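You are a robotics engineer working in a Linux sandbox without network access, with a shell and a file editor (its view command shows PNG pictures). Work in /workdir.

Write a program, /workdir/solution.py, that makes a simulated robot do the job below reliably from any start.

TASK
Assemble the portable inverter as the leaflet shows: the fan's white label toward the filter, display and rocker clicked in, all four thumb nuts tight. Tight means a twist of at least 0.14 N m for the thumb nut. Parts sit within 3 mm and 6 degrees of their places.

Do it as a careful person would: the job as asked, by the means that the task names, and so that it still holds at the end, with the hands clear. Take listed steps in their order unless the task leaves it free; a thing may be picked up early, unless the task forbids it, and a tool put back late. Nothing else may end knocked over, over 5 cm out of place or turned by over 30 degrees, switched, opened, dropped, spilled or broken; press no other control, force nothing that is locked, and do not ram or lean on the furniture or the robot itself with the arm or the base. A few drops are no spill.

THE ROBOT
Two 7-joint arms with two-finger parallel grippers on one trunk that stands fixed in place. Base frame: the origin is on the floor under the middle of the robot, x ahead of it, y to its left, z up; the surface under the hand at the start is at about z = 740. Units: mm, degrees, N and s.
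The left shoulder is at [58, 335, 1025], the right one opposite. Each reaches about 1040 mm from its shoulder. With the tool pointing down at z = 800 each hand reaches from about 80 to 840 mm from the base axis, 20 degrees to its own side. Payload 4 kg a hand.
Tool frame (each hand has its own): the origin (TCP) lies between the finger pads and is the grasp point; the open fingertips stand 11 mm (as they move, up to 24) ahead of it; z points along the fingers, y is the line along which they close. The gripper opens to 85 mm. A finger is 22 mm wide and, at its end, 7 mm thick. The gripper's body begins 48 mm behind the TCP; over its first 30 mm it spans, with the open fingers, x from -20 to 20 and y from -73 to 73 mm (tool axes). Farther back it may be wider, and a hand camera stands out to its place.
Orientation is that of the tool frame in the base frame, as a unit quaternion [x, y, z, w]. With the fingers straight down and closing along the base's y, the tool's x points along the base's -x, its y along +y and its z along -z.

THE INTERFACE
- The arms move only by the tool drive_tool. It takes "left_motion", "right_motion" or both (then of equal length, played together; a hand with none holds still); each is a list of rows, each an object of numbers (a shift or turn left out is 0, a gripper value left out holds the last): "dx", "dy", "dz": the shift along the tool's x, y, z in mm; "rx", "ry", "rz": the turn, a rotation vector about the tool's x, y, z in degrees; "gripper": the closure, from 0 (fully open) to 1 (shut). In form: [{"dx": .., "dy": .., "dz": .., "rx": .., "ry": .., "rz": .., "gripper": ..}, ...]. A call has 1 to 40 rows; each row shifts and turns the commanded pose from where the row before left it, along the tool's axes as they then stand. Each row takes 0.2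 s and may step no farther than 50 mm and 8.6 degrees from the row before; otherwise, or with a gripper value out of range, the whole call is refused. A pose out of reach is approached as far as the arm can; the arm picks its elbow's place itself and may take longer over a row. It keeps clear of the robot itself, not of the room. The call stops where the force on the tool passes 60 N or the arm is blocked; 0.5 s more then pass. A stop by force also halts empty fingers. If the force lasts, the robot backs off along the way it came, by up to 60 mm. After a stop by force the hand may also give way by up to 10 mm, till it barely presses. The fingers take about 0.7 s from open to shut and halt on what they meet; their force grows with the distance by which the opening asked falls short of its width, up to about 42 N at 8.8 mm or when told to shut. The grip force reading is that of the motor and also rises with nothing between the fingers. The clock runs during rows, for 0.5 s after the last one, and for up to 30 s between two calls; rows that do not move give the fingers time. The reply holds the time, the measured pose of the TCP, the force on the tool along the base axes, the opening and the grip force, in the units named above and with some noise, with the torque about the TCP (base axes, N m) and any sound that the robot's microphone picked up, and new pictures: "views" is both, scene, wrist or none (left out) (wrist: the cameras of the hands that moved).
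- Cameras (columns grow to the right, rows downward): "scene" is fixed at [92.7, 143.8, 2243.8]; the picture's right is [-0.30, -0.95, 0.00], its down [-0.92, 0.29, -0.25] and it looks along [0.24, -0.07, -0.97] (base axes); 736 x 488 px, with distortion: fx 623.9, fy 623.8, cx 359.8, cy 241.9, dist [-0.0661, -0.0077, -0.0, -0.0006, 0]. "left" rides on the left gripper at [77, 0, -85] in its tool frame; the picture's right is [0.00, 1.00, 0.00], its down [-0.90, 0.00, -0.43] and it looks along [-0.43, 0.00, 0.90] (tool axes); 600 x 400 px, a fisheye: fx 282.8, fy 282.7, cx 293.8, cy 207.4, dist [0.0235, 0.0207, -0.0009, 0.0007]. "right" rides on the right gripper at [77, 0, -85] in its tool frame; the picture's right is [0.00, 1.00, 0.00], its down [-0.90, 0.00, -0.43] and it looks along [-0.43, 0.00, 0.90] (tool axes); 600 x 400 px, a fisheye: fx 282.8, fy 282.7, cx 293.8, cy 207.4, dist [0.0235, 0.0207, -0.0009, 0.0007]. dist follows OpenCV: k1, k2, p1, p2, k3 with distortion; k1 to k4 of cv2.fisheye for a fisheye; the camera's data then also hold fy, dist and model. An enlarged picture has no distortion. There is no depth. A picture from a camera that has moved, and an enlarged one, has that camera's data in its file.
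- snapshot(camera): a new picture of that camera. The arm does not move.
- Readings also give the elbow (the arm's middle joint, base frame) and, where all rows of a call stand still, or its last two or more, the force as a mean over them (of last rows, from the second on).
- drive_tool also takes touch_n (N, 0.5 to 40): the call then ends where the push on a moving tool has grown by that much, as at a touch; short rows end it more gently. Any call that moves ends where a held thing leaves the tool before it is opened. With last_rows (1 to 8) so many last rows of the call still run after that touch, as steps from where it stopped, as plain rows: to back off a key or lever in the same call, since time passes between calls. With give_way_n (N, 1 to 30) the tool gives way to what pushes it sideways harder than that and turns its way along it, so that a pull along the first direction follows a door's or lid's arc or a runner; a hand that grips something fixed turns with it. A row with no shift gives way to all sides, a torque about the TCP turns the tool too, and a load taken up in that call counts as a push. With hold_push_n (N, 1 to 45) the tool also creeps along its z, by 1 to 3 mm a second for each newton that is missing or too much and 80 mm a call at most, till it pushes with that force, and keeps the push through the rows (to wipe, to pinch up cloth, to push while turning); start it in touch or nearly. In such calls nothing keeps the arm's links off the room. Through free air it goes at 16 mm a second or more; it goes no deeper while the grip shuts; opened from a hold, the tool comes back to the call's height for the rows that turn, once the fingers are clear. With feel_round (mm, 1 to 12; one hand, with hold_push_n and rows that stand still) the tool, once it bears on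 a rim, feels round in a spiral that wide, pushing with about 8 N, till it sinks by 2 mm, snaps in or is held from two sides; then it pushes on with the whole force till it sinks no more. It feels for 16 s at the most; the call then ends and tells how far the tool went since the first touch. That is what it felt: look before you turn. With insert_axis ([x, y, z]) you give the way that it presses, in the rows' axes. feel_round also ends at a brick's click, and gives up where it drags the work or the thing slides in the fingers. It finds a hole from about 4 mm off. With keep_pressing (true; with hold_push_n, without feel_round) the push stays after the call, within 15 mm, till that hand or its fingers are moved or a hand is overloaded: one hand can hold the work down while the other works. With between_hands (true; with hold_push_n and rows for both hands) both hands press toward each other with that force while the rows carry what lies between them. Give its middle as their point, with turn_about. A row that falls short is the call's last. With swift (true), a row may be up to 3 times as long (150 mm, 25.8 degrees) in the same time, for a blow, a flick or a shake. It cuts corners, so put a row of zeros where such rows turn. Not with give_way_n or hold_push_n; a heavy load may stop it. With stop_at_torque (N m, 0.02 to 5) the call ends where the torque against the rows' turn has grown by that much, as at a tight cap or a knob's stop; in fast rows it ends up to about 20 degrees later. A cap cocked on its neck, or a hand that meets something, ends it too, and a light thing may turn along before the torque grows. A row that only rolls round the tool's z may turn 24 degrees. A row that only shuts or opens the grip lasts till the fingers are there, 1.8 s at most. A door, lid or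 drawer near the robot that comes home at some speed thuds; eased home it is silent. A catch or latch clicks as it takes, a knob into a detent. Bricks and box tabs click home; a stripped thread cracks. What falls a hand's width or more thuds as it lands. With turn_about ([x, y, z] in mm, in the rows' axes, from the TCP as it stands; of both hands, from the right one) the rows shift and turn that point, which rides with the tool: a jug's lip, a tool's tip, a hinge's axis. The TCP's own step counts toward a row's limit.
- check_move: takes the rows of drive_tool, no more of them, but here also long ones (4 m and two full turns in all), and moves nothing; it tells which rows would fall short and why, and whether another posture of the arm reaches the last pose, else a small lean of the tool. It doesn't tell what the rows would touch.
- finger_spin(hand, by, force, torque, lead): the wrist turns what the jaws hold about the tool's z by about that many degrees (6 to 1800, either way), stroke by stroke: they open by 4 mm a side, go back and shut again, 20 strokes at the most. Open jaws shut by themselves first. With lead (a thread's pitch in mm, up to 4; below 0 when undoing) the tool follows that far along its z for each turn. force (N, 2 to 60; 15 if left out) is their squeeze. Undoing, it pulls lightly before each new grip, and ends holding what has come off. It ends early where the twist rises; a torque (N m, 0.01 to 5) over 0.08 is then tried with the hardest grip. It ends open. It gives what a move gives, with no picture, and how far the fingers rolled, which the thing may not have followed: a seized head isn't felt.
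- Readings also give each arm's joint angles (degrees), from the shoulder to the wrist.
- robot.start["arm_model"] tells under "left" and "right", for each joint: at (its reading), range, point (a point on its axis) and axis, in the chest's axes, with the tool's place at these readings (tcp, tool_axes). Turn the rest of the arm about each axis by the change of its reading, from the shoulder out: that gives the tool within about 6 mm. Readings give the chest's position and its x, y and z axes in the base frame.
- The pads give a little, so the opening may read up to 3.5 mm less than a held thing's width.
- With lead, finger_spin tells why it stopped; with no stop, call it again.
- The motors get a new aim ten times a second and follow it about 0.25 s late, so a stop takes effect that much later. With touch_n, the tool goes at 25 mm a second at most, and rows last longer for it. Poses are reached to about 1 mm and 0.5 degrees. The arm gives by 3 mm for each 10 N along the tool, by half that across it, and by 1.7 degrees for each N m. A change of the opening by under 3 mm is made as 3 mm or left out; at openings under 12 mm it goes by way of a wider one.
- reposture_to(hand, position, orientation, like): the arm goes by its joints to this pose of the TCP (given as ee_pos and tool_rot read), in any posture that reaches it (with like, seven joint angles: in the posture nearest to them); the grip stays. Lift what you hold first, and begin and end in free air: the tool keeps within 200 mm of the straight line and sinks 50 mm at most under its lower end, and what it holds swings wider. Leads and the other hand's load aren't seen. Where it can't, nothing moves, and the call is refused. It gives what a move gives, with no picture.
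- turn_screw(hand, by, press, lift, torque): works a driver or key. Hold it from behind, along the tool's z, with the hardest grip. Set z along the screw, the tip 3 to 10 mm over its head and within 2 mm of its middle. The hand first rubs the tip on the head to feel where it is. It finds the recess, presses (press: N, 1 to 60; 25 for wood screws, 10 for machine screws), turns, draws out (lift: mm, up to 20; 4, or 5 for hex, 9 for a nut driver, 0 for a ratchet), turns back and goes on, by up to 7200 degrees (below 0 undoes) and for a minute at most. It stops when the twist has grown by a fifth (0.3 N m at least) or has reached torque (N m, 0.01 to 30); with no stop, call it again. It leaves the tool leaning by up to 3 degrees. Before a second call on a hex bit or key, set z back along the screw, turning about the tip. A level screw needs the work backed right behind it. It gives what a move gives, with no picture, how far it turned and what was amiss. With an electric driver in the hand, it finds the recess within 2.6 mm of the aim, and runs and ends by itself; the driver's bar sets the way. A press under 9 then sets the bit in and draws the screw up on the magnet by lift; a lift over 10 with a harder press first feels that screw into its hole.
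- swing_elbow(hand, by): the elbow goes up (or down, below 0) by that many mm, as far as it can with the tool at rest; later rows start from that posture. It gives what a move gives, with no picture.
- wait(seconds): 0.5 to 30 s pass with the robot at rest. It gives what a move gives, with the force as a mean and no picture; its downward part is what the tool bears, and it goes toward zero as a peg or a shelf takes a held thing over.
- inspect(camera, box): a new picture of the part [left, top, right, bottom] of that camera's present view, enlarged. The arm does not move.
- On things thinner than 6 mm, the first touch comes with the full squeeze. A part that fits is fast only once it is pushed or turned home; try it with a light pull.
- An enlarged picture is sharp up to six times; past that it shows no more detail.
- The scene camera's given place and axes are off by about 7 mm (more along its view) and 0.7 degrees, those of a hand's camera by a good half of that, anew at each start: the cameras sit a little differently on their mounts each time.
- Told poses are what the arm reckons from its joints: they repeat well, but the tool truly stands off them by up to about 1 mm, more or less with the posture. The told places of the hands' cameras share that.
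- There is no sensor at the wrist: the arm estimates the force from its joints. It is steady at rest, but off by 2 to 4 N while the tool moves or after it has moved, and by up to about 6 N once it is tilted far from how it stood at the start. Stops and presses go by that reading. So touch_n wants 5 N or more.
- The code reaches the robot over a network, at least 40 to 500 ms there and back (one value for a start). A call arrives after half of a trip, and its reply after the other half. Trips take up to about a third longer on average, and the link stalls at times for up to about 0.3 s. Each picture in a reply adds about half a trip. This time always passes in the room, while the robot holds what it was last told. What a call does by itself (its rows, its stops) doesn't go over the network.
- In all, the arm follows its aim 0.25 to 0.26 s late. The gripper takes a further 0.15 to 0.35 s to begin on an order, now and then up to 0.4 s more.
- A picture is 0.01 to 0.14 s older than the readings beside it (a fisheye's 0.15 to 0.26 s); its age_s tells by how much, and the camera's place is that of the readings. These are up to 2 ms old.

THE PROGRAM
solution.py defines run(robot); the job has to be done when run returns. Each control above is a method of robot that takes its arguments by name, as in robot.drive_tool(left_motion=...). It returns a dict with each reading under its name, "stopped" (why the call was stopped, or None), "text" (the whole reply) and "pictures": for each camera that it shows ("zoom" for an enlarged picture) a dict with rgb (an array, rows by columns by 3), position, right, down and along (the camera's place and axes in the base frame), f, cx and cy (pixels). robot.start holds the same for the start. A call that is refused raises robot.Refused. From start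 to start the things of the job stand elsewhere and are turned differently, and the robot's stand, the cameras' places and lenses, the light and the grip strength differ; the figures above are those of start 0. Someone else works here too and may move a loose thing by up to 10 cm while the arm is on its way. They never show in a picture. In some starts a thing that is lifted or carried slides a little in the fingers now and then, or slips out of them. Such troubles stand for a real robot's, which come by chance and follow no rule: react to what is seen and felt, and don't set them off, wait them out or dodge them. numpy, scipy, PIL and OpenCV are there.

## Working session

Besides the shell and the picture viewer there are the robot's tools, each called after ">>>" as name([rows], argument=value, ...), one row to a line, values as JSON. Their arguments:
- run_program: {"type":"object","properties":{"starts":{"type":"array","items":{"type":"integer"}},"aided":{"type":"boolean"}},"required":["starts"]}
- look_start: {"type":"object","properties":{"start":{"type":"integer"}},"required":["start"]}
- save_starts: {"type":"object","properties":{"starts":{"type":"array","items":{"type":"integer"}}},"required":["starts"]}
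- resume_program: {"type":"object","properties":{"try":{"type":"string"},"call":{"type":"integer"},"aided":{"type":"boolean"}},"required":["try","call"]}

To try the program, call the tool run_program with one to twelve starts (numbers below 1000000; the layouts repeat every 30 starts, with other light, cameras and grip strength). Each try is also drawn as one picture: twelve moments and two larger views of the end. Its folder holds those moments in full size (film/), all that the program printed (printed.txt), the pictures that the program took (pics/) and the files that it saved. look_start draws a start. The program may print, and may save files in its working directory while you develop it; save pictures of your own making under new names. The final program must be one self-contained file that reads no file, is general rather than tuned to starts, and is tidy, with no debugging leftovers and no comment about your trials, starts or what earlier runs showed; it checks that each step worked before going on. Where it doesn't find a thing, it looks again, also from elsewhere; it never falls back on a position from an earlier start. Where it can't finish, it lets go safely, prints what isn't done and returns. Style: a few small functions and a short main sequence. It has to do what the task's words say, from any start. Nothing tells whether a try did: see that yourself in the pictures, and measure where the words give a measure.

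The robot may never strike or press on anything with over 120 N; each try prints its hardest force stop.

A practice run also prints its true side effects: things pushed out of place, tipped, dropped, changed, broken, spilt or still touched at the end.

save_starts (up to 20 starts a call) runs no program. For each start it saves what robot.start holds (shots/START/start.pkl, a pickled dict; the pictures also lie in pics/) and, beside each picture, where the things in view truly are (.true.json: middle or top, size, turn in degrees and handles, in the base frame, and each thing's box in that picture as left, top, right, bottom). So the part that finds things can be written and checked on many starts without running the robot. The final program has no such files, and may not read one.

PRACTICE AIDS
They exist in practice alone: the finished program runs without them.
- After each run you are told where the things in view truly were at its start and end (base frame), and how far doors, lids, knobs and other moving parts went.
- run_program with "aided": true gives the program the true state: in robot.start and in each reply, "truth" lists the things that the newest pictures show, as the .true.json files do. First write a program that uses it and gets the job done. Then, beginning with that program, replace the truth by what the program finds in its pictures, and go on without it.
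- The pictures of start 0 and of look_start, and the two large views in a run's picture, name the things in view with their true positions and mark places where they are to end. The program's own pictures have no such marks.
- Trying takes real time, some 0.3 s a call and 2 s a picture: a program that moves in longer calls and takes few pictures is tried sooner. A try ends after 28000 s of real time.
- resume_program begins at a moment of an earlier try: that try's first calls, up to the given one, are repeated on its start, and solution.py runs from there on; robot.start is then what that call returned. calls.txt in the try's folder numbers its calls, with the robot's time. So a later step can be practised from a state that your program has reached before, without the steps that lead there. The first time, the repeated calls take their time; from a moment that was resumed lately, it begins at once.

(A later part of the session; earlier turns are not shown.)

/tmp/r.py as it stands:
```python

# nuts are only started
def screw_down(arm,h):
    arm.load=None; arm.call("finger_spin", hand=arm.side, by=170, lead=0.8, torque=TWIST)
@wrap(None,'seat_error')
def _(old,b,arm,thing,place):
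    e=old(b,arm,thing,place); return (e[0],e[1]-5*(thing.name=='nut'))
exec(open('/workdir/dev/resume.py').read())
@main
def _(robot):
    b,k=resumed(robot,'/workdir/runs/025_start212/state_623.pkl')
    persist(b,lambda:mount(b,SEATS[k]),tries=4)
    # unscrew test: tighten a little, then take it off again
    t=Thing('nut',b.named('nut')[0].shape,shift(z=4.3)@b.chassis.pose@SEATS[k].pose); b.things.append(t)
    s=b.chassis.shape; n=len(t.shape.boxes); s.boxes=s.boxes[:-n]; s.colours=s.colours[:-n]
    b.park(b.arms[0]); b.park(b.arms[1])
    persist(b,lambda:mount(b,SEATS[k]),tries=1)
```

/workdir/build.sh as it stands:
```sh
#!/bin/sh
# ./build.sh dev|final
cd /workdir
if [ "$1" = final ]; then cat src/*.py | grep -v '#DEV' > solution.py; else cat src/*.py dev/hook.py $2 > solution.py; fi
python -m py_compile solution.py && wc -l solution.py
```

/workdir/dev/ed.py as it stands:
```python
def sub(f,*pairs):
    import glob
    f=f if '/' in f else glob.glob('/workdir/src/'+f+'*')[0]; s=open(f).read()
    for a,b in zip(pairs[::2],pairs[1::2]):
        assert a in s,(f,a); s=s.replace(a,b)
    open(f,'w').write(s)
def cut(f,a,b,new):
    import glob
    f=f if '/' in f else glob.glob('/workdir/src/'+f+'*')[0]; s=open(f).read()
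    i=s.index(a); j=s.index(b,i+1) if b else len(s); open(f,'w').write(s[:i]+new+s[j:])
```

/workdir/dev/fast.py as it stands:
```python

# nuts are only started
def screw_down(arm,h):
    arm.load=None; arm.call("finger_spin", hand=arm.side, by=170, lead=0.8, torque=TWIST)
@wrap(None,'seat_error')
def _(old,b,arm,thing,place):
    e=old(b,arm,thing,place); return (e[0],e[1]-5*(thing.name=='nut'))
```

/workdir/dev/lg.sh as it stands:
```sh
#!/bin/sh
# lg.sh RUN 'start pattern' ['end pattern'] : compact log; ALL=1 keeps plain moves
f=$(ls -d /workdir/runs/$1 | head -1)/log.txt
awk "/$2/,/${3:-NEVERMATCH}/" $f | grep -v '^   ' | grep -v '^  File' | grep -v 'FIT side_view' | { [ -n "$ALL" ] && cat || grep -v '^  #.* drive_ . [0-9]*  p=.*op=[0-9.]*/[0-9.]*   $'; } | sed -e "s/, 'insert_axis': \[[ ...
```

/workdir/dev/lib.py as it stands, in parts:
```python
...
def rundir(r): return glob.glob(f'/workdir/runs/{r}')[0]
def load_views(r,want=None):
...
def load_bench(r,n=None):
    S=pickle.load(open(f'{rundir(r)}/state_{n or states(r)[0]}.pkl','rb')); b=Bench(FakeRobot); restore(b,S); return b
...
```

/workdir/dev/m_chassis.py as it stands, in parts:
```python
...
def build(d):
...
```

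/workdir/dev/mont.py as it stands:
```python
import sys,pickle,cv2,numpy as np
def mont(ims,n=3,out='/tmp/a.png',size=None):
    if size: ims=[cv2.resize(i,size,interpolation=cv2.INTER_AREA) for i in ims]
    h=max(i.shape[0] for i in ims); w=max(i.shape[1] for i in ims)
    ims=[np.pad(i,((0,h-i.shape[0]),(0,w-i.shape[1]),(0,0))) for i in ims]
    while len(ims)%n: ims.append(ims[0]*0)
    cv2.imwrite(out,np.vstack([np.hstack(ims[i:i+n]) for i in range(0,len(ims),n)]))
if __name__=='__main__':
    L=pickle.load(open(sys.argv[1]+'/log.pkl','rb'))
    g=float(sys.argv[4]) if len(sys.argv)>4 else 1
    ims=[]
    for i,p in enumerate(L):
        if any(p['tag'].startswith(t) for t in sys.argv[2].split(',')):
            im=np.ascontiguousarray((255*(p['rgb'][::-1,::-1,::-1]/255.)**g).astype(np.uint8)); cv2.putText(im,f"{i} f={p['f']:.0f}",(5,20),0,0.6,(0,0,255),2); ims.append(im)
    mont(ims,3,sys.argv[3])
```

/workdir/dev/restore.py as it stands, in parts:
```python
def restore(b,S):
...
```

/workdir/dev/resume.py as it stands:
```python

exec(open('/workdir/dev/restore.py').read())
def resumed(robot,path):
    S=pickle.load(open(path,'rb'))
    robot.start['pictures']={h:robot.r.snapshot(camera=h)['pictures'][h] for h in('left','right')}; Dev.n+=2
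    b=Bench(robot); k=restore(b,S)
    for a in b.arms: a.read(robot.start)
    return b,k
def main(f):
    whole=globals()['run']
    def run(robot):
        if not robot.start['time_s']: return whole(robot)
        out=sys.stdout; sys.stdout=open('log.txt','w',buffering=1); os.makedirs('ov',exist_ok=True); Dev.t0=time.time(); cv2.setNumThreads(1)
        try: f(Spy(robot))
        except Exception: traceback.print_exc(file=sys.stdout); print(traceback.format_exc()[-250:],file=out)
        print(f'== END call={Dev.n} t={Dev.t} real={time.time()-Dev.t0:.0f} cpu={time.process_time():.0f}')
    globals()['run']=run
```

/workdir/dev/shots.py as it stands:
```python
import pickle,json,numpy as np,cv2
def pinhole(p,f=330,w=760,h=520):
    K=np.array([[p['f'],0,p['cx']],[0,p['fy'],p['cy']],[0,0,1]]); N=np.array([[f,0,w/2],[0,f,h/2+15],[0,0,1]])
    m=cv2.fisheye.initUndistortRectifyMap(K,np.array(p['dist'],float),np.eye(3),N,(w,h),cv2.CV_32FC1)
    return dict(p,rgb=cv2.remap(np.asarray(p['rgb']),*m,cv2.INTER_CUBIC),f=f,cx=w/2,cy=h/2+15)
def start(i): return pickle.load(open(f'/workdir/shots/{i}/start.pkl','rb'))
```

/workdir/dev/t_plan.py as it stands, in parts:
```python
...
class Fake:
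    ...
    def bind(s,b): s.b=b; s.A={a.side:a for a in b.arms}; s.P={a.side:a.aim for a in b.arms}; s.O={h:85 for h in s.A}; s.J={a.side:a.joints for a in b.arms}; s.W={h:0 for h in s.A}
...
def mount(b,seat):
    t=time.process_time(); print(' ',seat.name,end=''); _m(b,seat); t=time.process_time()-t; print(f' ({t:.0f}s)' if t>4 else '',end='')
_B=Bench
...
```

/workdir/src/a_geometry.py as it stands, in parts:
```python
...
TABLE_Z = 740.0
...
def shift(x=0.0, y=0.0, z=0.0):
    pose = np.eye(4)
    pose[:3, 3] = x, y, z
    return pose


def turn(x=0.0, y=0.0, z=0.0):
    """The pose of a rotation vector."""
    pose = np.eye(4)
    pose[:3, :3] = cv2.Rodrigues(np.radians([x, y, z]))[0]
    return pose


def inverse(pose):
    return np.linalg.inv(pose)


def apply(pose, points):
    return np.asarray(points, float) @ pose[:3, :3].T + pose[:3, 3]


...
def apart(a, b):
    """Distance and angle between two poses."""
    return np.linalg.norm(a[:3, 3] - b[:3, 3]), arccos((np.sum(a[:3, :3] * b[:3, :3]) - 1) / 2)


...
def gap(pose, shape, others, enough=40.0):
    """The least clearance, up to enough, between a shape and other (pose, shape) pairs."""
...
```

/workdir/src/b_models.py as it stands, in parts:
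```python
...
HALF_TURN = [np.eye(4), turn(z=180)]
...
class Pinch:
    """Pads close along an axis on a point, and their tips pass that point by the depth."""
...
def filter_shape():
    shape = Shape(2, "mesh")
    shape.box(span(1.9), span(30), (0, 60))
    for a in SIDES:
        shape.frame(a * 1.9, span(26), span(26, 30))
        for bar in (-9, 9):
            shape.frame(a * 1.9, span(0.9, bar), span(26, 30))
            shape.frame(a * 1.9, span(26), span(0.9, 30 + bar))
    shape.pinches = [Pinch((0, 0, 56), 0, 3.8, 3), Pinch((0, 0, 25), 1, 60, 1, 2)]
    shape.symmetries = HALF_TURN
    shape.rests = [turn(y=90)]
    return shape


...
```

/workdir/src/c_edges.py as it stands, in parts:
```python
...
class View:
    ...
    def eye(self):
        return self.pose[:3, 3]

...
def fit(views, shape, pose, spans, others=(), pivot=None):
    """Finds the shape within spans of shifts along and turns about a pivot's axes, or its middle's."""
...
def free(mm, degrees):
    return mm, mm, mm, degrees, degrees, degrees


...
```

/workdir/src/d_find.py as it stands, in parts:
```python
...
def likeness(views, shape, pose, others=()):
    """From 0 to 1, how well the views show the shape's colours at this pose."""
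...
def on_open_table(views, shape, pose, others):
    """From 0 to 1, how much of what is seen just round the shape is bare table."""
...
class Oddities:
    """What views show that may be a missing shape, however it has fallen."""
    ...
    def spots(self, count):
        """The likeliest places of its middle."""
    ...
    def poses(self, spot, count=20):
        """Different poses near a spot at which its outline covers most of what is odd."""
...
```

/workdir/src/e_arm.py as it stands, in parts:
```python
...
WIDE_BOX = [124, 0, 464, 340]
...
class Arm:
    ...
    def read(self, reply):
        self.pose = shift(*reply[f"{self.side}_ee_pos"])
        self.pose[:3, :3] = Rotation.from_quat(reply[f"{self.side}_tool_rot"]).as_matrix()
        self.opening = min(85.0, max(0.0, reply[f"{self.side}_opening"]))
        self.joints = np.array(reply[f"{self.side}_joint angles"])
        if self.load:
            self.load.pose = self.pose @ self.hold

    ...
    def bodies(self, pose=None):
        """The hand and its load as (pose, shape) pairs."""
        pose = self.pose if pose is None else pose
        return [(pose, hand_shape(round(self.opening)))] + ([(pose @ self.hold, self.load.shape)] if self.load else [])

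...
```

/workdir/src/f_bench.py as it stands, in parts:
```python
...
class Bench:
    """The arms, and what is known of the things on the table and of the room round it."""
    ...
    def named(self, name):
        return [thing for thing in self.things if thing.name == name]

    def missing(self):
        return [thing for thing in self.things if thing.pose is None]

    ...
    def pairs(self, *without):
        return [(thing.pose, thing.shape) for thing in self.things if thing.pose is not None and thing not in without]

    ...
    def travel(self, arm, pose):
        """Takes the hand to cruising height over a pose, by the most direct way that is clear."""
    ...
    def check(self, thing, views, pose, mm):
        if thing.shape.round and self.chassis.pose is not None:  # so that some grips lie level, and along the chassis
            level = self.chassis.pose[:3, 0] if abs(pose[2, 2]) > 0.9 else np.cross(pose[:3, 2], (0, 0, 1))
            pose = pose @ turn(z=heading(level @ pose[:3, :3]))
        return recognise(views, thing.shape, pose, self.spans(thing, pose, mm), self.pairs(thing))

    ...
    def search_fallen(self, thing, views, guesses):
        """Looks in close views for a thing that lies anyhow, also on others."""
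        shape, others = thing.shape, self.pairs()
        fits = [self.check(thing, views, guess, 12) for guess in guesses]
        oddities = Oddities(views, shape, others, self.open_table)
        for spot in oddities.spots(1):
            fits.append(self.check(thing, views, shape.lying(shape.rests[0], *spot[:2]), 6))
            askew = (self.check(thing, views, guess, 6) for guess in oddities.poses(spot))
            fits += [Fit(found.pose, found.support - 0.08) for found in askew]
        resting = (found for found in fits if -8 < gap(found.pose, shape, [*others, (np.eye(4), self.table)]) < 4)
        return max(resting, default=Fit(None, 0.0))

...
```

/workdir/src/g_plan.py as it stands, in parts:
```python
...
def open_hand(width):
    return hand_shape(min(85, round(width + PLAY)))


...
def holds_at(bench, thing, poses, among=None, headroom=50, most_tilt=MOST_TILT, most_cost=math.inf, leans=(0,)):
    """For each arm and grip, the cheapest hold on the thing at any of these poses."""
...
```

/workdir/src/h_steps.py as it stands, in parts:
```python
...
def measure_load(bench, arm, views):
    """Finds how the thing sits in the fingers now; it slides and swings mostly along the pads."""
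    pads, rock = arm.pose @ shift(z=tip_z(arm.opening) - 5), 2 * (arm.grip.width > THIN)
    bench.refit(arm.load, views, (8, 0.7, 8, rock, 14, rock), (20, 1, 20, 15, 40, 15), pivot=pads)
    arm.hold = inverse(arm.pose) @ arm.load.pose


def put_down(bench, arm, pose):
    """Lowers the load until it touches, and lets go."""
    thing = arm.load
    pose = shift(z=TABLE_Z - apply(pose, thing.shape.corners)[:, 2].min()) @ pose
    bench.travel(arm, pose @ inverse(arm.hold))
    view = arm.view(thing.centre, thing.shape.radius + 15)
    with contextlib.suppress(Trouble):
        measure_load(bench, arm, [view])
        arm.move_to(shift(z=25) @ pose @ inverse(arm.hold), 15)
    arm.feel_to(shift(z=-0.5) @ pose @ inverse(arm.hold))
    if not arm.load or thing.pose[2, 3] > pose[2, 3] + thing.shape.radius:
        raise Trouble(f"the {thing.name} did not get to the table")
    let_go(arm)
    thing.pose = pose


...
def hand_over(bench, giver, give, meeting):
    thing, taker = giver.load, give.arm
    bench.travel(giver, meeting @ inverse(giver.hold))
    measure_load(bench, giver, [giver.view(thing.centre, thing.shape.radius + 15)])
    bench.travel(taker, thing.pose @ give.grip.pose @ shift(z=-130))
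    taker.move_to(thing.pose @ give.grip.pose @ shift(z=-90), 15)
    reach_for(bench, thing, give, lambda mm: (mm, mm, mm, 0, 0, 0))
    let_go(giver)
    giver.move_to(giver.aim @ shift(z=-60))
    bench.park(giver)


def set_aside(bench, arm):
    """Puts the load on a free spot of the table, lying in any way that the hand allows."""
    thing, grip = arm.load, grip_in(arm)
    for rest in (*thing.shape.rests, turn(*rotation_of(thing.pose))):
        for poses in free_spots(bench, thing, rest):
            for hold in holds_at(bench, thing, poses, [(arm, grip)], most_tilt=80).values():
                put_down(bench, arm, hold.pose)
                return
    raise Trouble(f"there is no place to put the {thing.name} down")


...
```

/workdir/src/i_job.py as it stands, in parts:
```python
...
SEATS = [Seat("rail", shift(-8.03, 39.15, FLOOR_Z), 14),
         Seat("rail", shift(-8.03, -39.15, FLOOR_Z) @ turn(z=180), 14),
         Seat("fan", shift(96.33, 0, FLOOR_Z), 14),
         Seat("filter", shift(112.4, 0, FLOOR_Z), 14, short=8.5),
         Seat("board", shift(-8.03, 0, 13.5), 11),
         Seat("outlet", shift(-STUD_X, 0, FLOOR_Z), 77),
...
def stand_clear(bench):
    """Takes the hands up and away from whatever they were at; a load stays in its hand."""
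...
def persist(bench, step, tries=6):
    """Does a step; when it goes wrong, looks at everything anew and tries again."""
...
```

View /tmp/b.png

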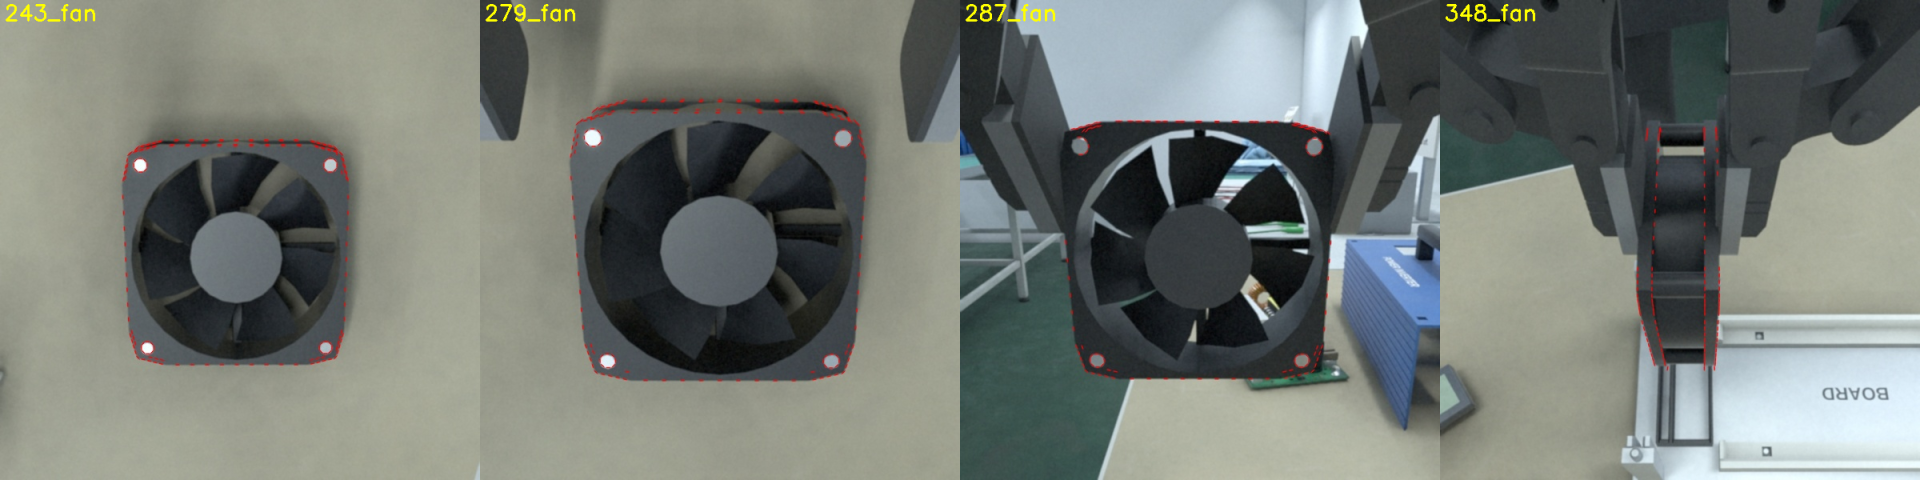

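View /tmp/a.png

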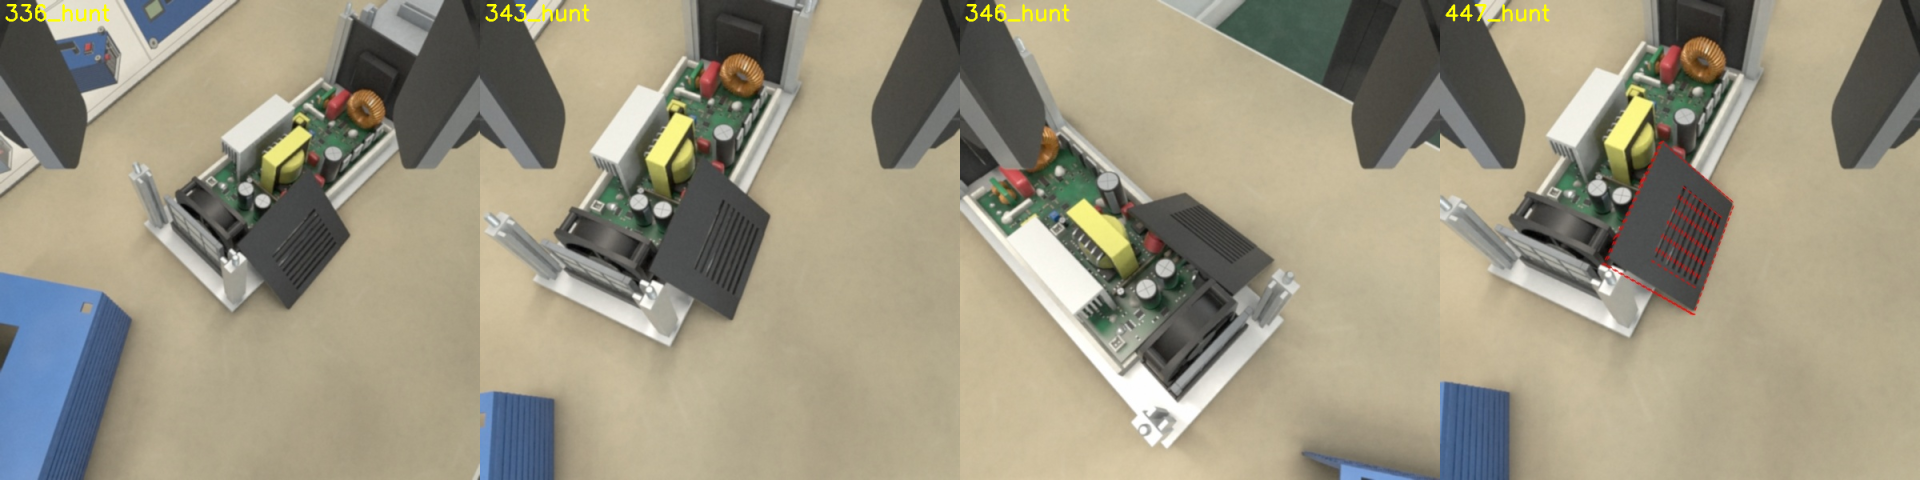

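```bash
cd /workdir && export OMP_NUM_THREADS=1 OPENBLAS_NUM_THREADS=1; cat dev/restore.py; cat > /tmp/t5.py <<'E'
exec(open('/workdir/dev/lib.py').read())
r='030_start241'
V=load_views(r,lambda m:330<m['n']<452); b=Bench(FakeRobot); restore(b,pickle.load(open(rundir(r)+'/hunt_333.pkl','rb'))); t=b.named('louvre')[0]; s=t.shape; o=b.pairs(t)
true=load_bench(r,451).named('louvre')[0].pose
print(sorted(V))
for ns in ([336,339],[343,346],[377,380],[447,450]):
    vs=[V[n] for n in ns]
    f=fit(vs,s,true,free(5,8),o); print(ns,round(f.support,2),round(likeness(vs,s,f.pose,o),2),round(on_open_table(vs,s,f.pose,o),2),'single',[round(fit([v],s,f.pose,free(3,3),o).support,2) for v in vs],gap(f.pose,s,o))
    O=Oddities(vs,s,o,b.open_table)
    for spot in O.spots(1):
        P=O.poses(spot); print('  ',spot,[(int(math.dist(apply(p,s.middle),apply(f.pose,s.middle))),int(apart(p,f.pose)[1])) for p in P])
        print('  ',[round(b.check(t,vs,p,6).support,2) for p in P])
E
python /tmp/t5.py 2>&1 | sed 's/np.float64//g'
```

```text
def restore(b,S):
    keep=[]
    for name,pose in S['things']:
        t=next(t for t in b.things if t.name==name and t not in keep); t.pose=pose; keep.append(t)
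    gone=[t for t in b.things if t not in keep]
    for seat in SEATS[:len(gone)]:
        t=next(t for t in gone if t.name==seat.name and t in b.things); b.build_in(t,seat.pose)
    b.open_table=S['bare'].copy(); b.map_room(type('S',(),dict(bare=np.zeros(GRID.shape[:2]))))
    for a,d in zip(b.arms,S['arms']): a.__dict__.update(d); a.pose=a.aim
    b.first_place=b.chassis.pose
    return len(gone)
[332, 336, 339, 343, 346, 350, 353, 356, 360, 363, 366, 370, 373, 377, 380, 387, 390, 393, 396, 399, 402, 406, 409, 413, 416, 420, 423, 426, 430, 433, 436, 440, 443, 447, 450]
[336, 339] 0.83 0.94 0.98 single [0.8, 0.84] -0.1731072558712583
   [596.  27. 746.] [(15, 168), (8, 176), (9, 154), (9, 19), (6, 39), (13, 34), (10, 154), (4, 47), (13, 134), (13, 44), (10, 46), (7, 62), (17, 72), (12, 93), (18, 117)]
   [0.47, 0.47, 0.35, 0.49, 0.43, 0.43, (0.32), 0.35, (0.31), 0.33, (0.32), 0.27, 0.4, 0.3, (0.29)]
[343, 346] 0.85 0.95 0.98 single [0.8, 0.9] -0.09151081098786307
   [593.  33. 746.] [(15, 166), (7, 178), (13, 146), (17, 25), (6, 42), (14, 139), (11, 59), (6, 46), (13, 56), (17, 113), (22, 85), (14, 132)]
   [0.47, 0.46, 0.32, 0.52, 0.38, 0.24, 0.28, 0.3, 0.29, (0.29), (0.33), 0.24]
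[377, 380] 0.83 0.99 0.98 single [0.79, 0.89] -0.08156485217504894
   [593.  33. 746.] [(13, 166), (8, 173), (8, 163), (11, 170), (13, 22), (8, 42), (8, 41), (7, 150), (14, 133), (10, 73), (11, 85), (12, 110), (9, 65), (23, 86), (17, 65), (13, 92), (18, 107), (18, 48), (14, 133)]
   [0.52, 0.43, 0.41, 0.34, 0.53, 0.43, 0.39, 0.29, (0.24), 0.4, 0.25, (0.25), 0.22, 0.34, (0.3), (0.3), (0.29), (0.16), 0.23]
[447, 450] 0.85 0.98 0.98 single [0.79, 0.9] -0.14514303647516158
   [593.  33. 746.] [(12, 174), (5, 170), (12, 149), (9, 158), (9, 178), (15, 28), (2, 40), (15, 142), (12, 160), (6, 16), (3, 36), (11, 61), (14, 72), (10, 86), (17, 41), (11, 52), (17, 76), (19, 68), (21, 96)]
   [0.49, 0.4, (0.31), 0.37, 0.42, 0.51, 0.37, (0.26), 0.33, 0.63, 0.4, 0.34, 0.31, 0.29, (0.32), 0.22, 0.13, (0.27), 0.48]
```

```bash
cd /workdir && export OMP_NUM_THREADS=1 OPENBLAS_NUM_THREADS=1; cat > /tmp/e.py <<'E'
exec(open('/workdir/dev/ed.py').read())
sub('f','''            askew = (self.check(thing, views, guess, 6) for guess in oddities.poses(spot))
''','''            askew = [self.check(thing, views, guess, 6) for guess in oddities.poses(spot)]
            for mm, count in ((14, 4), (8, 2)):
                askew += [self.check(thing, views, found.pose, mm) for found in sorted(askew)[-count:]]
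''')
sub('b','''    shape.pinches = [Pinch((0, 0, 56), 0, 3.8, 3), Pinch((0, 0, 25), 1, 60, 1, 2)]
    shape.symmetries = HALF_TURN
''','''    shape.pinches = [Pinch((0, 0, 56), 0, 3.8, 3), Pinch((0, 0, 25), 1, 60, 1, 2), Pinch((0, 0, 12), 1, 60, 1, 6)]
    shape.symmetries = [way @ shift(z=30) @ turn(x=angle) @ shift(z=-30) for way in HALF_TURN for angle in (0, 90, 180, 270)]
''')
sub('h','''    pose = shift(z=TABLE_Z - apply(pose, thing.shape.corners)[:, 2].min()) @ pose
    bench.travel(arm, pose @ inverse(arm.hold))
    view = arm.view(thing.centre, thing.shape.radius + 15)
    with contextlib.suppress(Trouble):
        measure_load(bench, arm, [view])
        arm.move_to''','''    pose = shift(z=TABLE_Z - apply(pose, thing.shape.corners)[:, 2].min()) @ pose
    bench.travel(arm, pose @ inverse(arm.hold))
    view = arm.view(thing.centre, thing.shape.radius + 15)
    with contextlib.suppress(Trouble):
        measure_load(bench, arm, [view])
        pose = min((pose @ way for way in (np.eye(4), *thing.shape.twins)), key=lambda way: apart(way, thing.pose)[1])
        arm.move_to''',
'''    measure_load(bench, giver, [giver.view(thing.centre, thing.shape.radius + 15)])
''','''    measure_load(bench, giver, [giver.view(thing.centre, thing.shape.radius + 15)])
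    if gap(thing.pose @ give.grip.pose, open_hand(give.width), giver.bodies()[:1]) < 1 or apart(thing.pose, meeting)[1] > 30:
        set_aside(bench, giver)
        return
''',
'''            for hold in holds_at(bench, thing, poses, [(arm, grip)], most_tilt=80).values():
                put_down(bench, arm, hold.pose)
                return''','''            for hold in holds_at(bench, thing, [shift(z=4) @ pose for pose in poses], [(arm, grip)], most_tilt=80).values():
                put_down(bench, arm, hold.pose)
                return''')
E
python /tmp/e.py; cat > /tmp/t5.py <<'E'
exec(open('/workdir/dev/lib.py').read())
r='030_start241'
V=load_views(r,lambda m:330<m['n']<452); b=Bench(FakeRobot); restore(b,pickle.load(open(rundir(r)+'/hunt_333.pkl','rb'))); t=b.named('louvre')[0]; s=t.shape; o=b.pairs(t)
for ns in ([336,339],[343,346],[370,373],[377,380],[447,450]):
    t0=time.time(); f=b.search_fallen(t,[V[n] for n in ns],[]); print(f.support,apply(f.pose,s.middle),f.pose[2,:3],time.time()-t0)
E
python /tmp/t5.py; cat > /tmp/t2.py <<'E'
import sys; a=sys.argv[1:]; sys.argv=['x','none']
exec(open('/workdir/dev/t_plan.py').read())
R=Fake(); b=_B(R); k=restore(b,pickle.load(open(rundir(a[0])+f'/state_{a[1]}.pkl','rb'))); R.bind(b)
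mount(b,SEATS[k])
E
python /tmp/t2.py 030_start227 287;  python /tmp/t2.py 030_start227 235
```

```text
0.7002987347961647 [603.07  40.34 758.71] [-0.73 -0.    0.69] 13.703876495361328
0.7287464255478178 [602.93  40.93 759.3 ] [-0.73  0.    0.68] 13.042155981063843
0.678942034669044 [603.07  40.81 759.11] [-0.73 -0.    0.69] 14.975112676620483
0.6736756551491709 [603.22  40.28 757.99] [-0.74 -0.    0.67] 17.162083864212036
0.7484765124374562 [602.9   40.81 759.13] [-0.73  0.    0.68] 18.344390869140625
  filter [l w60 t46 e33 > t45 e81 j35]  filter [l w4 t0 e33 > t0 e100 j-11]
```

```bash
cd /workdir && cat > dev/mkres.sh <<'E'
#!/bin/sh
# mkres.sh RUN CALL [STEPS] : build that resumes from a saved state
cd /workdir; cat dev/fast.py > /tmp/r.py; cat >> /tmp/r.py <<X
exec(open('/workdir/dev/resume.py').read())
@main
def _(robot):
    b,k=resumed(robot,'/workdir/runs/$1/state_$2.pkl')
    for seat in SEATS[k:k+${3:-99}]:
        if not persist(b,lambda:mount(b,seat)): break
    stand_clear(b)
X
./build.sh dev /tmp/r.py
E
chmod +x dev/mkres.sh; dev/mkres.sh 030_start227 287
```

```text
2124 solution.py
```

>>> resume_program(try="030_start227", call=287)

```text
start 227: the program ran to its end; ended at 2582 s after 828 calls; force stops 0; side effects: none; picture: runs/031_start227/film.png
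truly, at the start (base frame, mm): inverter chassis middle [502.0, 98.0, 786.0], turned 86.0 degrees; board rail middle [339.0, 142.0, 749.0], turned -57.0 degrees; board rail middle [324.0, -39.0, 749.0], turned 105.0 degrees; tested circuit board middle [385.0, 440.0, 764.0], turned 10.0 degrees; case fan middle [426.0, -72.0, 770.0], turned -83.0 degrees; air filter middle [553.0, -164.0, 777.0], turned -82.0 degrees; louvred end plate middle [412.0, -184.0, 744.0], turned -159.0 degrees; outlet end plate middle [546.0, -113.0, 785.0], turned -82.0 degrees; inverter cover middle [529.0, 456.0, 795.0], turned -99.0 degrees; thumb nut middle [371.0, -154.0, 746.0], turned 78.0 degrees; thumb nut middle [372.0, -233.0, 746.0], turned -81.0 degrees; thumb nut middle [401.0, -314.0, 746.0], turned 162.0 degrees; thumb nut middle [598.0, -282.0, 746.0], turned 153.0 degrees; display module middle [326.0, -390.0, 749.0], turned -14.0 degrees; power rocker middle [618.0, 36.0, 751.0], turned 2.0 degrees; plate stand middle [553.0, -164.0, 758.0], turned -82.0 degrees
truly, at the end (base frame, mm): inverter chassis middle [503.0, 98.0, 786.0], turned 86.0 degrees; board rail middle [463.0, 93.0, 755.0], turned 86.0 degrees; board rail middle [541.0, 87.0, 755.0], turned -94.0 degrees; tested circuit board middle [503.0, 90.0, 778.0], turned -4.0 degrees; case fan middle [510.0, 194.0, 776.0], turned 157.0 degrees; air filter middle [511.0, 210.0, 776.0], turned -94.0 degrees; louvred end plate middle [512.0, 226.0, 784.0], turned 86.0 degrees; outlet end plate middle [495.0, -18.0, 784.0], turned 86.0 degrees; inverter cover middle [503.0, 99.0, 801.0], turned 86.0 degrees; thumb nut middle [462.0, 220.0, 835.0], turned -71.0 degrees; thumb nut middle [561.0, 213.0, 835.0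], turned 110.0 degrees; thumb nut middle [445.0, -17.0, 835.0], turned -8.0 degrees; thumb nut middle [544.0, -24.0, 835.0], turned 21.0 degrees; display module middle [497.0, 19.0, 823.0], turned -94.0 degrees; power rocker middle [509.0, 179.0, 824.0], turned -93.0 degrees; plate stand middle [553.0, -165.0, 758.0], turned -82.0 degrees
```

```bash
cd /workdir && python dev/sum.py '031*'; dev/lg.sh '031*' 'STEP 3' 'STEP 4' | grep -v repost | cut -c1-180 | head -60
```

```text
## 031_start227 L17
 | filter@2 [l60 t46] !feel H(-0.2,0.8,9.6) E(1.6,10.0) E(-1.7,-2.4) | board@62 [l51 t0] H(-0.1,-0.5,0.2) E(-1.6,-1.6) | outlet@97 [r2 t0] !LEFT !the outlet slipped from the fingers <feel_to>drive>call> | outlet@182 [r2 t0] H(-0.1,-0.2,0.1) E(-1.7,-1.9) | louvre@224 [r2 t51] !something is in the way of the louvre <pick_up>take_hold>reach_for> | louvre@268 [r2 t55] !the fingers did not close on the louvre <take_hold>reach_for>close_on> | louvre@352 [r2 t52] !something is in the way of the louvre <pick_up>take_hold>reach_for> | louvre@403 [r2 t55] H(0.1,-0.5,0.3) E(-1.7,-2.2) | cover@459 [l15 t0] H(0.0,0.9,0.6) E(-1.6,-1.6) | display@506 [r45 t16] [r31 t0] ~'snap' H(0.9,-0.3,-2.3) E(-1.2,-2.2) | rocker@567 [l31 t0] ~'snap' H(-0.3,-0.1,-3.8) E(-1.6,-2.5) | nut@608 [l22 t4] !the nut lies another way than it seemed <take_hold>reach_for>look_at> | nut@641 [r22 t0] H(0.2,0.0,4.6) r170 E(0.2,4.3) | nut@681 [r22 t0] H(-0.3,0.1,4.6) r170 E(0.4,4.7) | nut@721 [r22 t15] [l22 t0] H(0.0,0.2,4.8) r170 E(0.2,4.7) | nut@783 [r22 t0] H(-0.0,-0.1,4.4) r170 E(0.0,4.4) | !== END call=828 t=2582.1 real=2044 cpu=291
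== STEP 3 filter call=2 t=0 real=2 cpu=1
TAKE filter left w=60 tilt=46 cost=12.3 lean=0 grip=[-20.12 0. 68.12 -0. 135. -0. ]
 FIT refit filter v[6] s=0.79 c=1.00 n=[208] d=[ 0.06 0.07 -0.27 0.04 -0.57 1.47]
 FIT refit filter v[10] s=0.73 c=0.99 n=[214] d=[-0.73 0.03 0.24 -0.07 0.23 -0.43]
 #12 t=803.2 drive_ l 7 T8.0 p=[592.1, -31.5, 767.9] F=[-0.2, -0.2, -1.5] op=69.1/0.1 
 FIT refit chassis v[19] s=0.82 c=1.00 n=[245] d=[-1.21 -0.85 0. 0. 0. 0.17]
 FIT refit filter v[21, 23] s=0.77 c=0.99 n=[206, 109] d=[-0.9 -0.07 0.33 -0.05 -0.02 0.12]
 #25 t=829.2 drive_ l 17 T8.0 p=[509.4, 190.4, 830.3] F=[-2.2, 1.1, 1.4] op=59.2/44.4 
 FIT refit chassis v[27] s=0.79 c=1.00 n=[126] d=[-0. 0.42 0. 0. 0. -0. ]
 FIT refit filter v[27, 29] s=0.78 c=0.99 n=[64, 16] d=[-0.23 0.1 -0.67 -0.01 3.96 0.08]
 #30 t=834.4 drive_ l 1 T8.0 p=[509.4, 187.8, 829.8] F=[-0.9, 2.3, 0.3] op=59.2/44.4 
 FIT refit chassis v[32] s=0.79 c=1.00 n=[125] d=[-0.04 -0.02 0. 0. 0. -0. ]
 FIT refit filter v[32, 34] s=0.74 c=0.98 n=[63, 16] d=[-0.4 0.02 0.11 0.02 -0.88 0.01]
 #35 t=839.6 drive_ l 1 T8.0 p=[509.4, 189.0, 830.0] F=[0.1, 0.5, 0.6] op=59.2/44.2 
 #36 t=841.9 drive_ l 7 T10 p=[509.6, 188.0, 826.2] F=[0.2, 0.4, 0.6] op=59.2/43.6 STOP stopped in row 7 (left hand): the force on the tool changed by as much as was asked
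 #37 t=859.3 drive_ l 8 {'hold_push_n': 12, 'feel_round': 3} p=[510.1, 187.8, 822.3] F=[-5.5, 0.0, 7.6] op=59.5/45.4 the left tool went since the first touch: [0.2, -1.1, -4.1]
 FIT refit filter v[39, 41] s=0.76 c=1.00 n=[48, 9] d=[-0.85 -0.15 -0.15 -0.15 1.59 -0.02]
HEIGHT filter True [-0.19 0.83 9.55 1.6 -0.52 -0.05] hold [-3.12 0.02 -0.15 -0.05 3.06 0.21]
 FIT refit filter v[46, 48] s=0.74 c=1.00 n=[54, 10] d=[-1.12 -0.17 0.02 -0. -0.61 0.19]
ERROR filter 1.59 9.98
 #54 t=885.7 drive_ l 8 {'hold_push_n': 10} p=[510.2, 208.7, 830.0] F=[-2.4, -0.2, 6.2] op=0.0/34.8 
 #55 t=888.1 drive_ l 8 {'hold_push_n': 30} p=[509.7, 208.4, 829.5] F=[-9.5, 1.2, 30.0] op=0.0/35.5 
 FIT refit filter v[60, 62] s=0.81 c=0.99 n=[54, 43] d=[ 0.07 -0.52 -0.21 -0.08 -1.08 -0.16]
ERROR filter -1.67 -2.37
== STEP 4 board call=62 t=895.8 real=154 cpu=9
```

```bash
cd /workdir && ALL=1 dev/lg.sh '031*' 'call=224' 'STEP 7' | grep -E 'TAKE|FIT refit louvre|T8|Trou|STOP|HUNTED louvre|/[1-9][0-9]\.' | cut -c1-175 | head -40; echo; ALL=1 dev/lg.sh '030_start216' 'call=353' 'STEP 7' | grep -E 'TAKE|FIT refit louvre|T8|Trou|STOP|HUNTED louvre|/[1-9][0-9]\.' | cut -c1-175 | head -27
```

```text
TAKE louvre right w=2.5 tilt=51 cost=42.2 lean=32 grip=[ 0. -59.4 80.78 -90.73 90.73 52.38]
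 FIT refit louvre v[228] s=0.84 c=0.93 n=[204] d=[ 0.71 0.61 -0.28 0.1 0.46 0.07]
 FIT refit louvre v[232] s=0.85 c=0.62 n=[185] d=[-0.79 -0.51 0.33 -0.09 0.08 -0.16]
 #234 t=1293.0 drive_ r 7 T8.0 p=[359.7, -141.8, 775.7] F=[-0.4, 2.0, 1.5] op=18.9/0.0 STOP stopped in row 7 (right hand): the force on the tool changed by as much as was aske
Trouble: something is in the way of the louvre
HUNTED louvre (array([ 415., -186., 744.]), array([-0.95, 0. , 0.31]))
TAKE louvre right w=2.5 tilt=55 cost=51.6 lean=32 grip=[ 0. -59.16 74.4 -80.18 80.18 61.52]
 FIT refit louvre v[272] s=0.85 c=0.89 n=[186] d=[ 1.13 0.74 -0.09 0.05 0.18 -0. ]
 FIT refit louvre v[276] s=0.80 c=0.47 n=[190] d=[-0.75 -0.27 0.09 -0.07 -0.06 -0.09]
 #278 t=1399.8 drive_ r 7 T8.0 p=[367.4, -146.3, 772.2] F=[0.2, 1.5, 1.2] op=18.9/0.1 
 #279 t=1401.4 drive_ r 1 p=[367.4, -146.3, 772.2] F=[0.6, 0.9, 0.8] op=0.0/36.7 
Trouble: the fingers did not close on the louvre
HUNTED louvre (array([ 420., -193., 744.]), array([-0.95, -0. , 0.31]))
TAKE louvre right w=2.5 tilt=52 cost=50.9 lean=-40 grip=[ 0. -57.14 69. -69.28 -69.28 -69.28]
 FIT refit louvre v[356] s=0.82 c=0.97 n=[181] d=[0.01 0.49 0.3 0.02 0.08 0.26]
 FIT refit louvre v[360] s=0.85 c=0.94 n=[140] d=[-0.51 -0.05 0.18 -0.02 0.02 -0.06]
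 #362 t=1644.7 drive_ r 7 T8.0 p=[371.3, -155.1, 777.8] F=[0.7, 1.4, 1.2] op=21.1/0.0 STOP stopped in row 7 (right hand): the force on the tool changed by as much as was asked
Trouble: something is in the way of the louvre
HUNTED louvre (array([ 422., -197., 744.]), array([-0.95, 0. , 0.31]))
TAKE louvre right w=2.5 tilt=55 cost=51.5 lean=32 grip=[ 0. -59.16 74.4 -80.18 80.18 61.52]
 FIT refit louvre v[407] s=0.86 c=0.89 n=[186] d=[ 0.36 0.58 0.47 0.05 -0.1 0.16]
 FIT refit louvre v[411] s=0.80 c=0.48 n=[190] d=[-0.56 -0.03 -0.03 -0.07 -0.02 -0.07]
 #413 t=1793.1 drive_ r 7 T8.0 p=[366.6, -168.3, 772.2] F=[0.3, 0.5, 1.1] op=19.5/0.1 
 #414 t=1794.7 drive_ r 1 p=[366.9, -168.4, 773.6] F=[1.0, 0.9, 4.9] op=6.1/44.0 
 #415 t=1796.5 drive_ r 5 p=[366.5, -168.9, 807.7] F=[1.3, 1.1, 2.0] op=3.2/40.4 
 #416 t=1798.7 drive_ r 7 p=[366.2, -169.6, 964.0] F=[0.2, 1.6, 0.3] op=2.4/39.9 
 #417 t=1804.9 repost r p=[416.6, -28.8, 1074.5] F=[1.4, 0.2, -0.5] op=2.4/40.3 [ 18 10 2 104 -45 60 -81] 
 FIT refit louvre v[419] s=0.78 c=0.95 n=[45] d=[ 0.07 0.86 0.72 -2.08 -0. -0. ]
 FIT refit louvre v[423] s=0.75 c=0.96 n=[71] d=[ 0.39 -0.31 -0.59 -0. 0. 0. ]
 FIT refit louvre v[427] s=0.65 c=0.91 n=[62] d=[-0.25 -0. 0.08 -0. 0. 0. ]
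 #429 t=1827.6 drive_ l 7 T8.0 p=[417.4, 29.7, 1047.7] F=[-1.1, -0.4, -0.3] op=11.2/0.0 
 #430 t=1829.0 drive_ l 1 p=[417.1, 29.6, 1047.4] F=[-2.2, -0.3, -0.4] op=2.4/39.9 
 #436 t=1843.5 repost l p=[511.4, 218.1, 965.7] F=[-2.7, -0.5, -0.9] op=2.4/39.4 [ 14 25 0 89 0 66 -10] 
 FIT refit louvre v[440, 442] s=0.75 c=0.82 n=[40, 193] d=[ 0.07 -0.14 1.34 0.15 -0. 0. ]
 #443 t=1850.8 drive_ l 3 p=[512.0, 217.1, 932.1] F=[-2.4, 1.9, -0.1] op=2.4/40.4 
 #444 t=1852.6 drive_ l 5 T8.0 p=[511.8, 217.1, 911.3] F=[-0.8, -0.6, 1.3] op=2.4/40.0 
 FIT refit louvre v[446, 448] s=0.72 c=0.90 n=[40, 194] d=[ 0.17 -0.03 -0.63 -0.02 0. -0. ]
 #449 t=1857.6 drive_ l 1 T8.0 p=[512.0, 217.0, 911.6] F=[-0.9, -0.7, 1.2] op=2.4/39.9 
 #450 t=1859.8 drive_ l 7 T10 p=[511.7, 216.8, 901.5] F=[-0.6, 2.3, -0.5] op=2.4/40.1 
 #451 t=1863.8 drive_ l 16 T10 p=[511.7, 217.1, 841.3] F=[-1.4, 1.2, -0.8] op=2.4/40.3 

TAKE louvre right w=2.5 tilt=48 cost=57.8 lean=-48 grip=[ 0. 59.16 63.6 58.11 58.11 -75.73]
 FIT refit louvre v[357] s=0.86 c=0.94 n=[201] d=[-0.52 -0.14 0. -0.04 0.11 -1.19]
 FIT refit louvre v[361] s=0.88 c=0.95 n=[204] d=[-0.3 0.29 -0.1 -0.02 -0.14 0. ]
 #363 t=586.7 drive_ r 7 T8.0 p=[449.2, -381.8, 773.3] F=[0.6, -1.1, 3.0] op=25.2/0.2 
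 #364 t=588.1 drive_ r 1 p=[449.4, -382.1, 772.8] F=[0.6, -2.1, 0.3] op=0.0/30.4 STOP stopped in row 1 (right hand): the held thing left the tool
Trouble: the fingers did not close on the louvre
HUNTED louvre (array([ 408., -323., 744.]), array([-0.95, -0. , 0.31]))
TAKE louvre right w=2.5 tilt=49 cost=57.9 lean=-48 grip=[ 0. 59.16 63.6 58.11 58.11 -75.73]
 FIT refit louvre v[402] s=0.85 c=0.94 n=[201] d=[ 0.01 -0.35 0.22 0.04 0.06 0.01]
 FIT refit louvre v[406] s=0.90 c=0.94 n=[204] d=[-0.31 0.03 0.03 -0.05 -0.22 0. ]
 #408 t=697.9 drive_ r 7 T8.0 p=[435.4, -370.6, 773.7] F=[1.6, -1.4, 2.2] op=25.2/0.1 
 #409 t=699.5 drive_ r 1 p=[435.5, -370.7, 773.1] F=[1.6, -1.7, 1.3] op=0.0/33.0 STOP stopped in row 1 (right hand): the held thing left the tool
Trouble: the fingers did not close on the louvre
HUNTED louvre (array([ 397., -311., 743.]), array([-0.95, -0. , 0.31]))
TAKE louvre right w=2.5 tilt=49 cost=63.4 lean=-48 grip=[ 0. -59.16 63.6 -58.11 -58.11 -75.73]
 FIT refit louvre v[447] s=0.86 c=0.98 n=[186] d=[-0.43 0.23 0.05 0.04 -0.02 0.28]
 FIT refit louvre v[451] s=0.79 c=0.97 n=[146] d=[-0.37 -0.08 0.39 -0.01 -0.02 -0.06]
 #453 t=813.6 drive_ r 7 T8.0 p=[345.6, -288.6, 773.6] F=[0.9, 2.7, -0.4] op=25.2/0.2 
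 #454 t=815.1 drive_ r 1 p=[344.9, -287.0, 776.8] F=[-1.7, 5.6, 7.0] op=8.1/41.7 
 #455 t=816.7 drive_ r 5 p=[345.5, -288.3, 809.1] F=[-0.2, 2.8, -0.9] op=3.1/36.6 
 #456 t=818.7 drive_ r 7 p=[345.2, -288.9, 964.4] F=[-0.2, 2.4, -2.0] op=2.5/36.1 
 #457 t=824.9 repost r p=[493.6, -16.8, 1070.7] F=[-1.9, -2.2, -1.4] op=2.5/36.1 [ 10 17 -1 105 -64 54 126] 
 FIT refit louvre v[459] s=0.63 c=0.86 n=[36] d=[-0.21 -0.79 -0.85 -1.25 0. 0. ]
 FIT refit louvre v[459] s=0.67 c=0.96 n=[30] d=[-0.81 -0.25 -1.03 -1.21 0.51 0.73]
 FIT refit louvre v[463] s=0.52 c=0.99 n=[100] d=[ 2.93 3.51 -0.07 -0. -0. -0. ]
 FIT refit louvre v[467] s=0.61 c=0.90 n=[99] d=[-0.37 0.22 -1.13 -0. -0. -0. ]
 #469 t=839.3 drive_ l 7 T8.0 p=[506.7, 39.0, 1029.9] F=[-0.7, -0.6, 1.9] op=11.5/0.1 
```

```bash
cd /workdir && export OMP_NUM_THREADS=1 OPENBLAS_NUM_THREADS=1; cat > /tmp/t5.py <<'E'
exec(open('/workdir/dev/lib.py').read())
r='030_start227'
V=load_views(r,lambda m:m['n']<49 and (m['box']==WIDE_BOX or m['n']>42)); b=Bench(FakeRobot); restore(b,pickle.load(open(rundir(r)+'/hunt_48.pkl','rb'))); t=b.missing()[0]; s=t.shape; o=b.pairs(t)
vs=list(V.values()); print(list(V))
closed=ndimage.grey_closing(np.pad(b.open_table, 30), 51)[30:-30, 30:-30]
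fh=ndimage.binary_fill_holes
for tab,f in ((b.open_table,fh),(closed,lambda x:x)):
    ndimage.binary_fill_holes=f
    O=Oddities(vs,s,o,tab); print([(p.tolist(),round(float(Oddities.score),2)) for p in O.spots(5)])
mont([np.dstack([np.uint8(x)*255]*3)[::-1,::-1].copy() for x in (b.open_table,fh(b.open_table),closed)],3,size=(500,267))
E
python /tmp/t5.py
```

```text
[5, 8, 11, 24, 27, 30, 44, 47]
[([824.0, -96.0, 794.0], 0.65), ([767.0, -90.0, 842.0], 0.48), ([818.0, 318.0, 818.0], 0.47), ([518.0, 375.0, 818.0], 0.4), ([773.0, 315.0, 842.0], 0.4)]
[([659.0, -66.0, 746.0], 0.78), ([893.0, -54.0, 746.0], 0.77), ([830.0, -90.0, 794.0], 0.67), ([899.0, -105.0, 746.0], 0.63), ([857.0, -27.0, 782.0], 0.56)]
```

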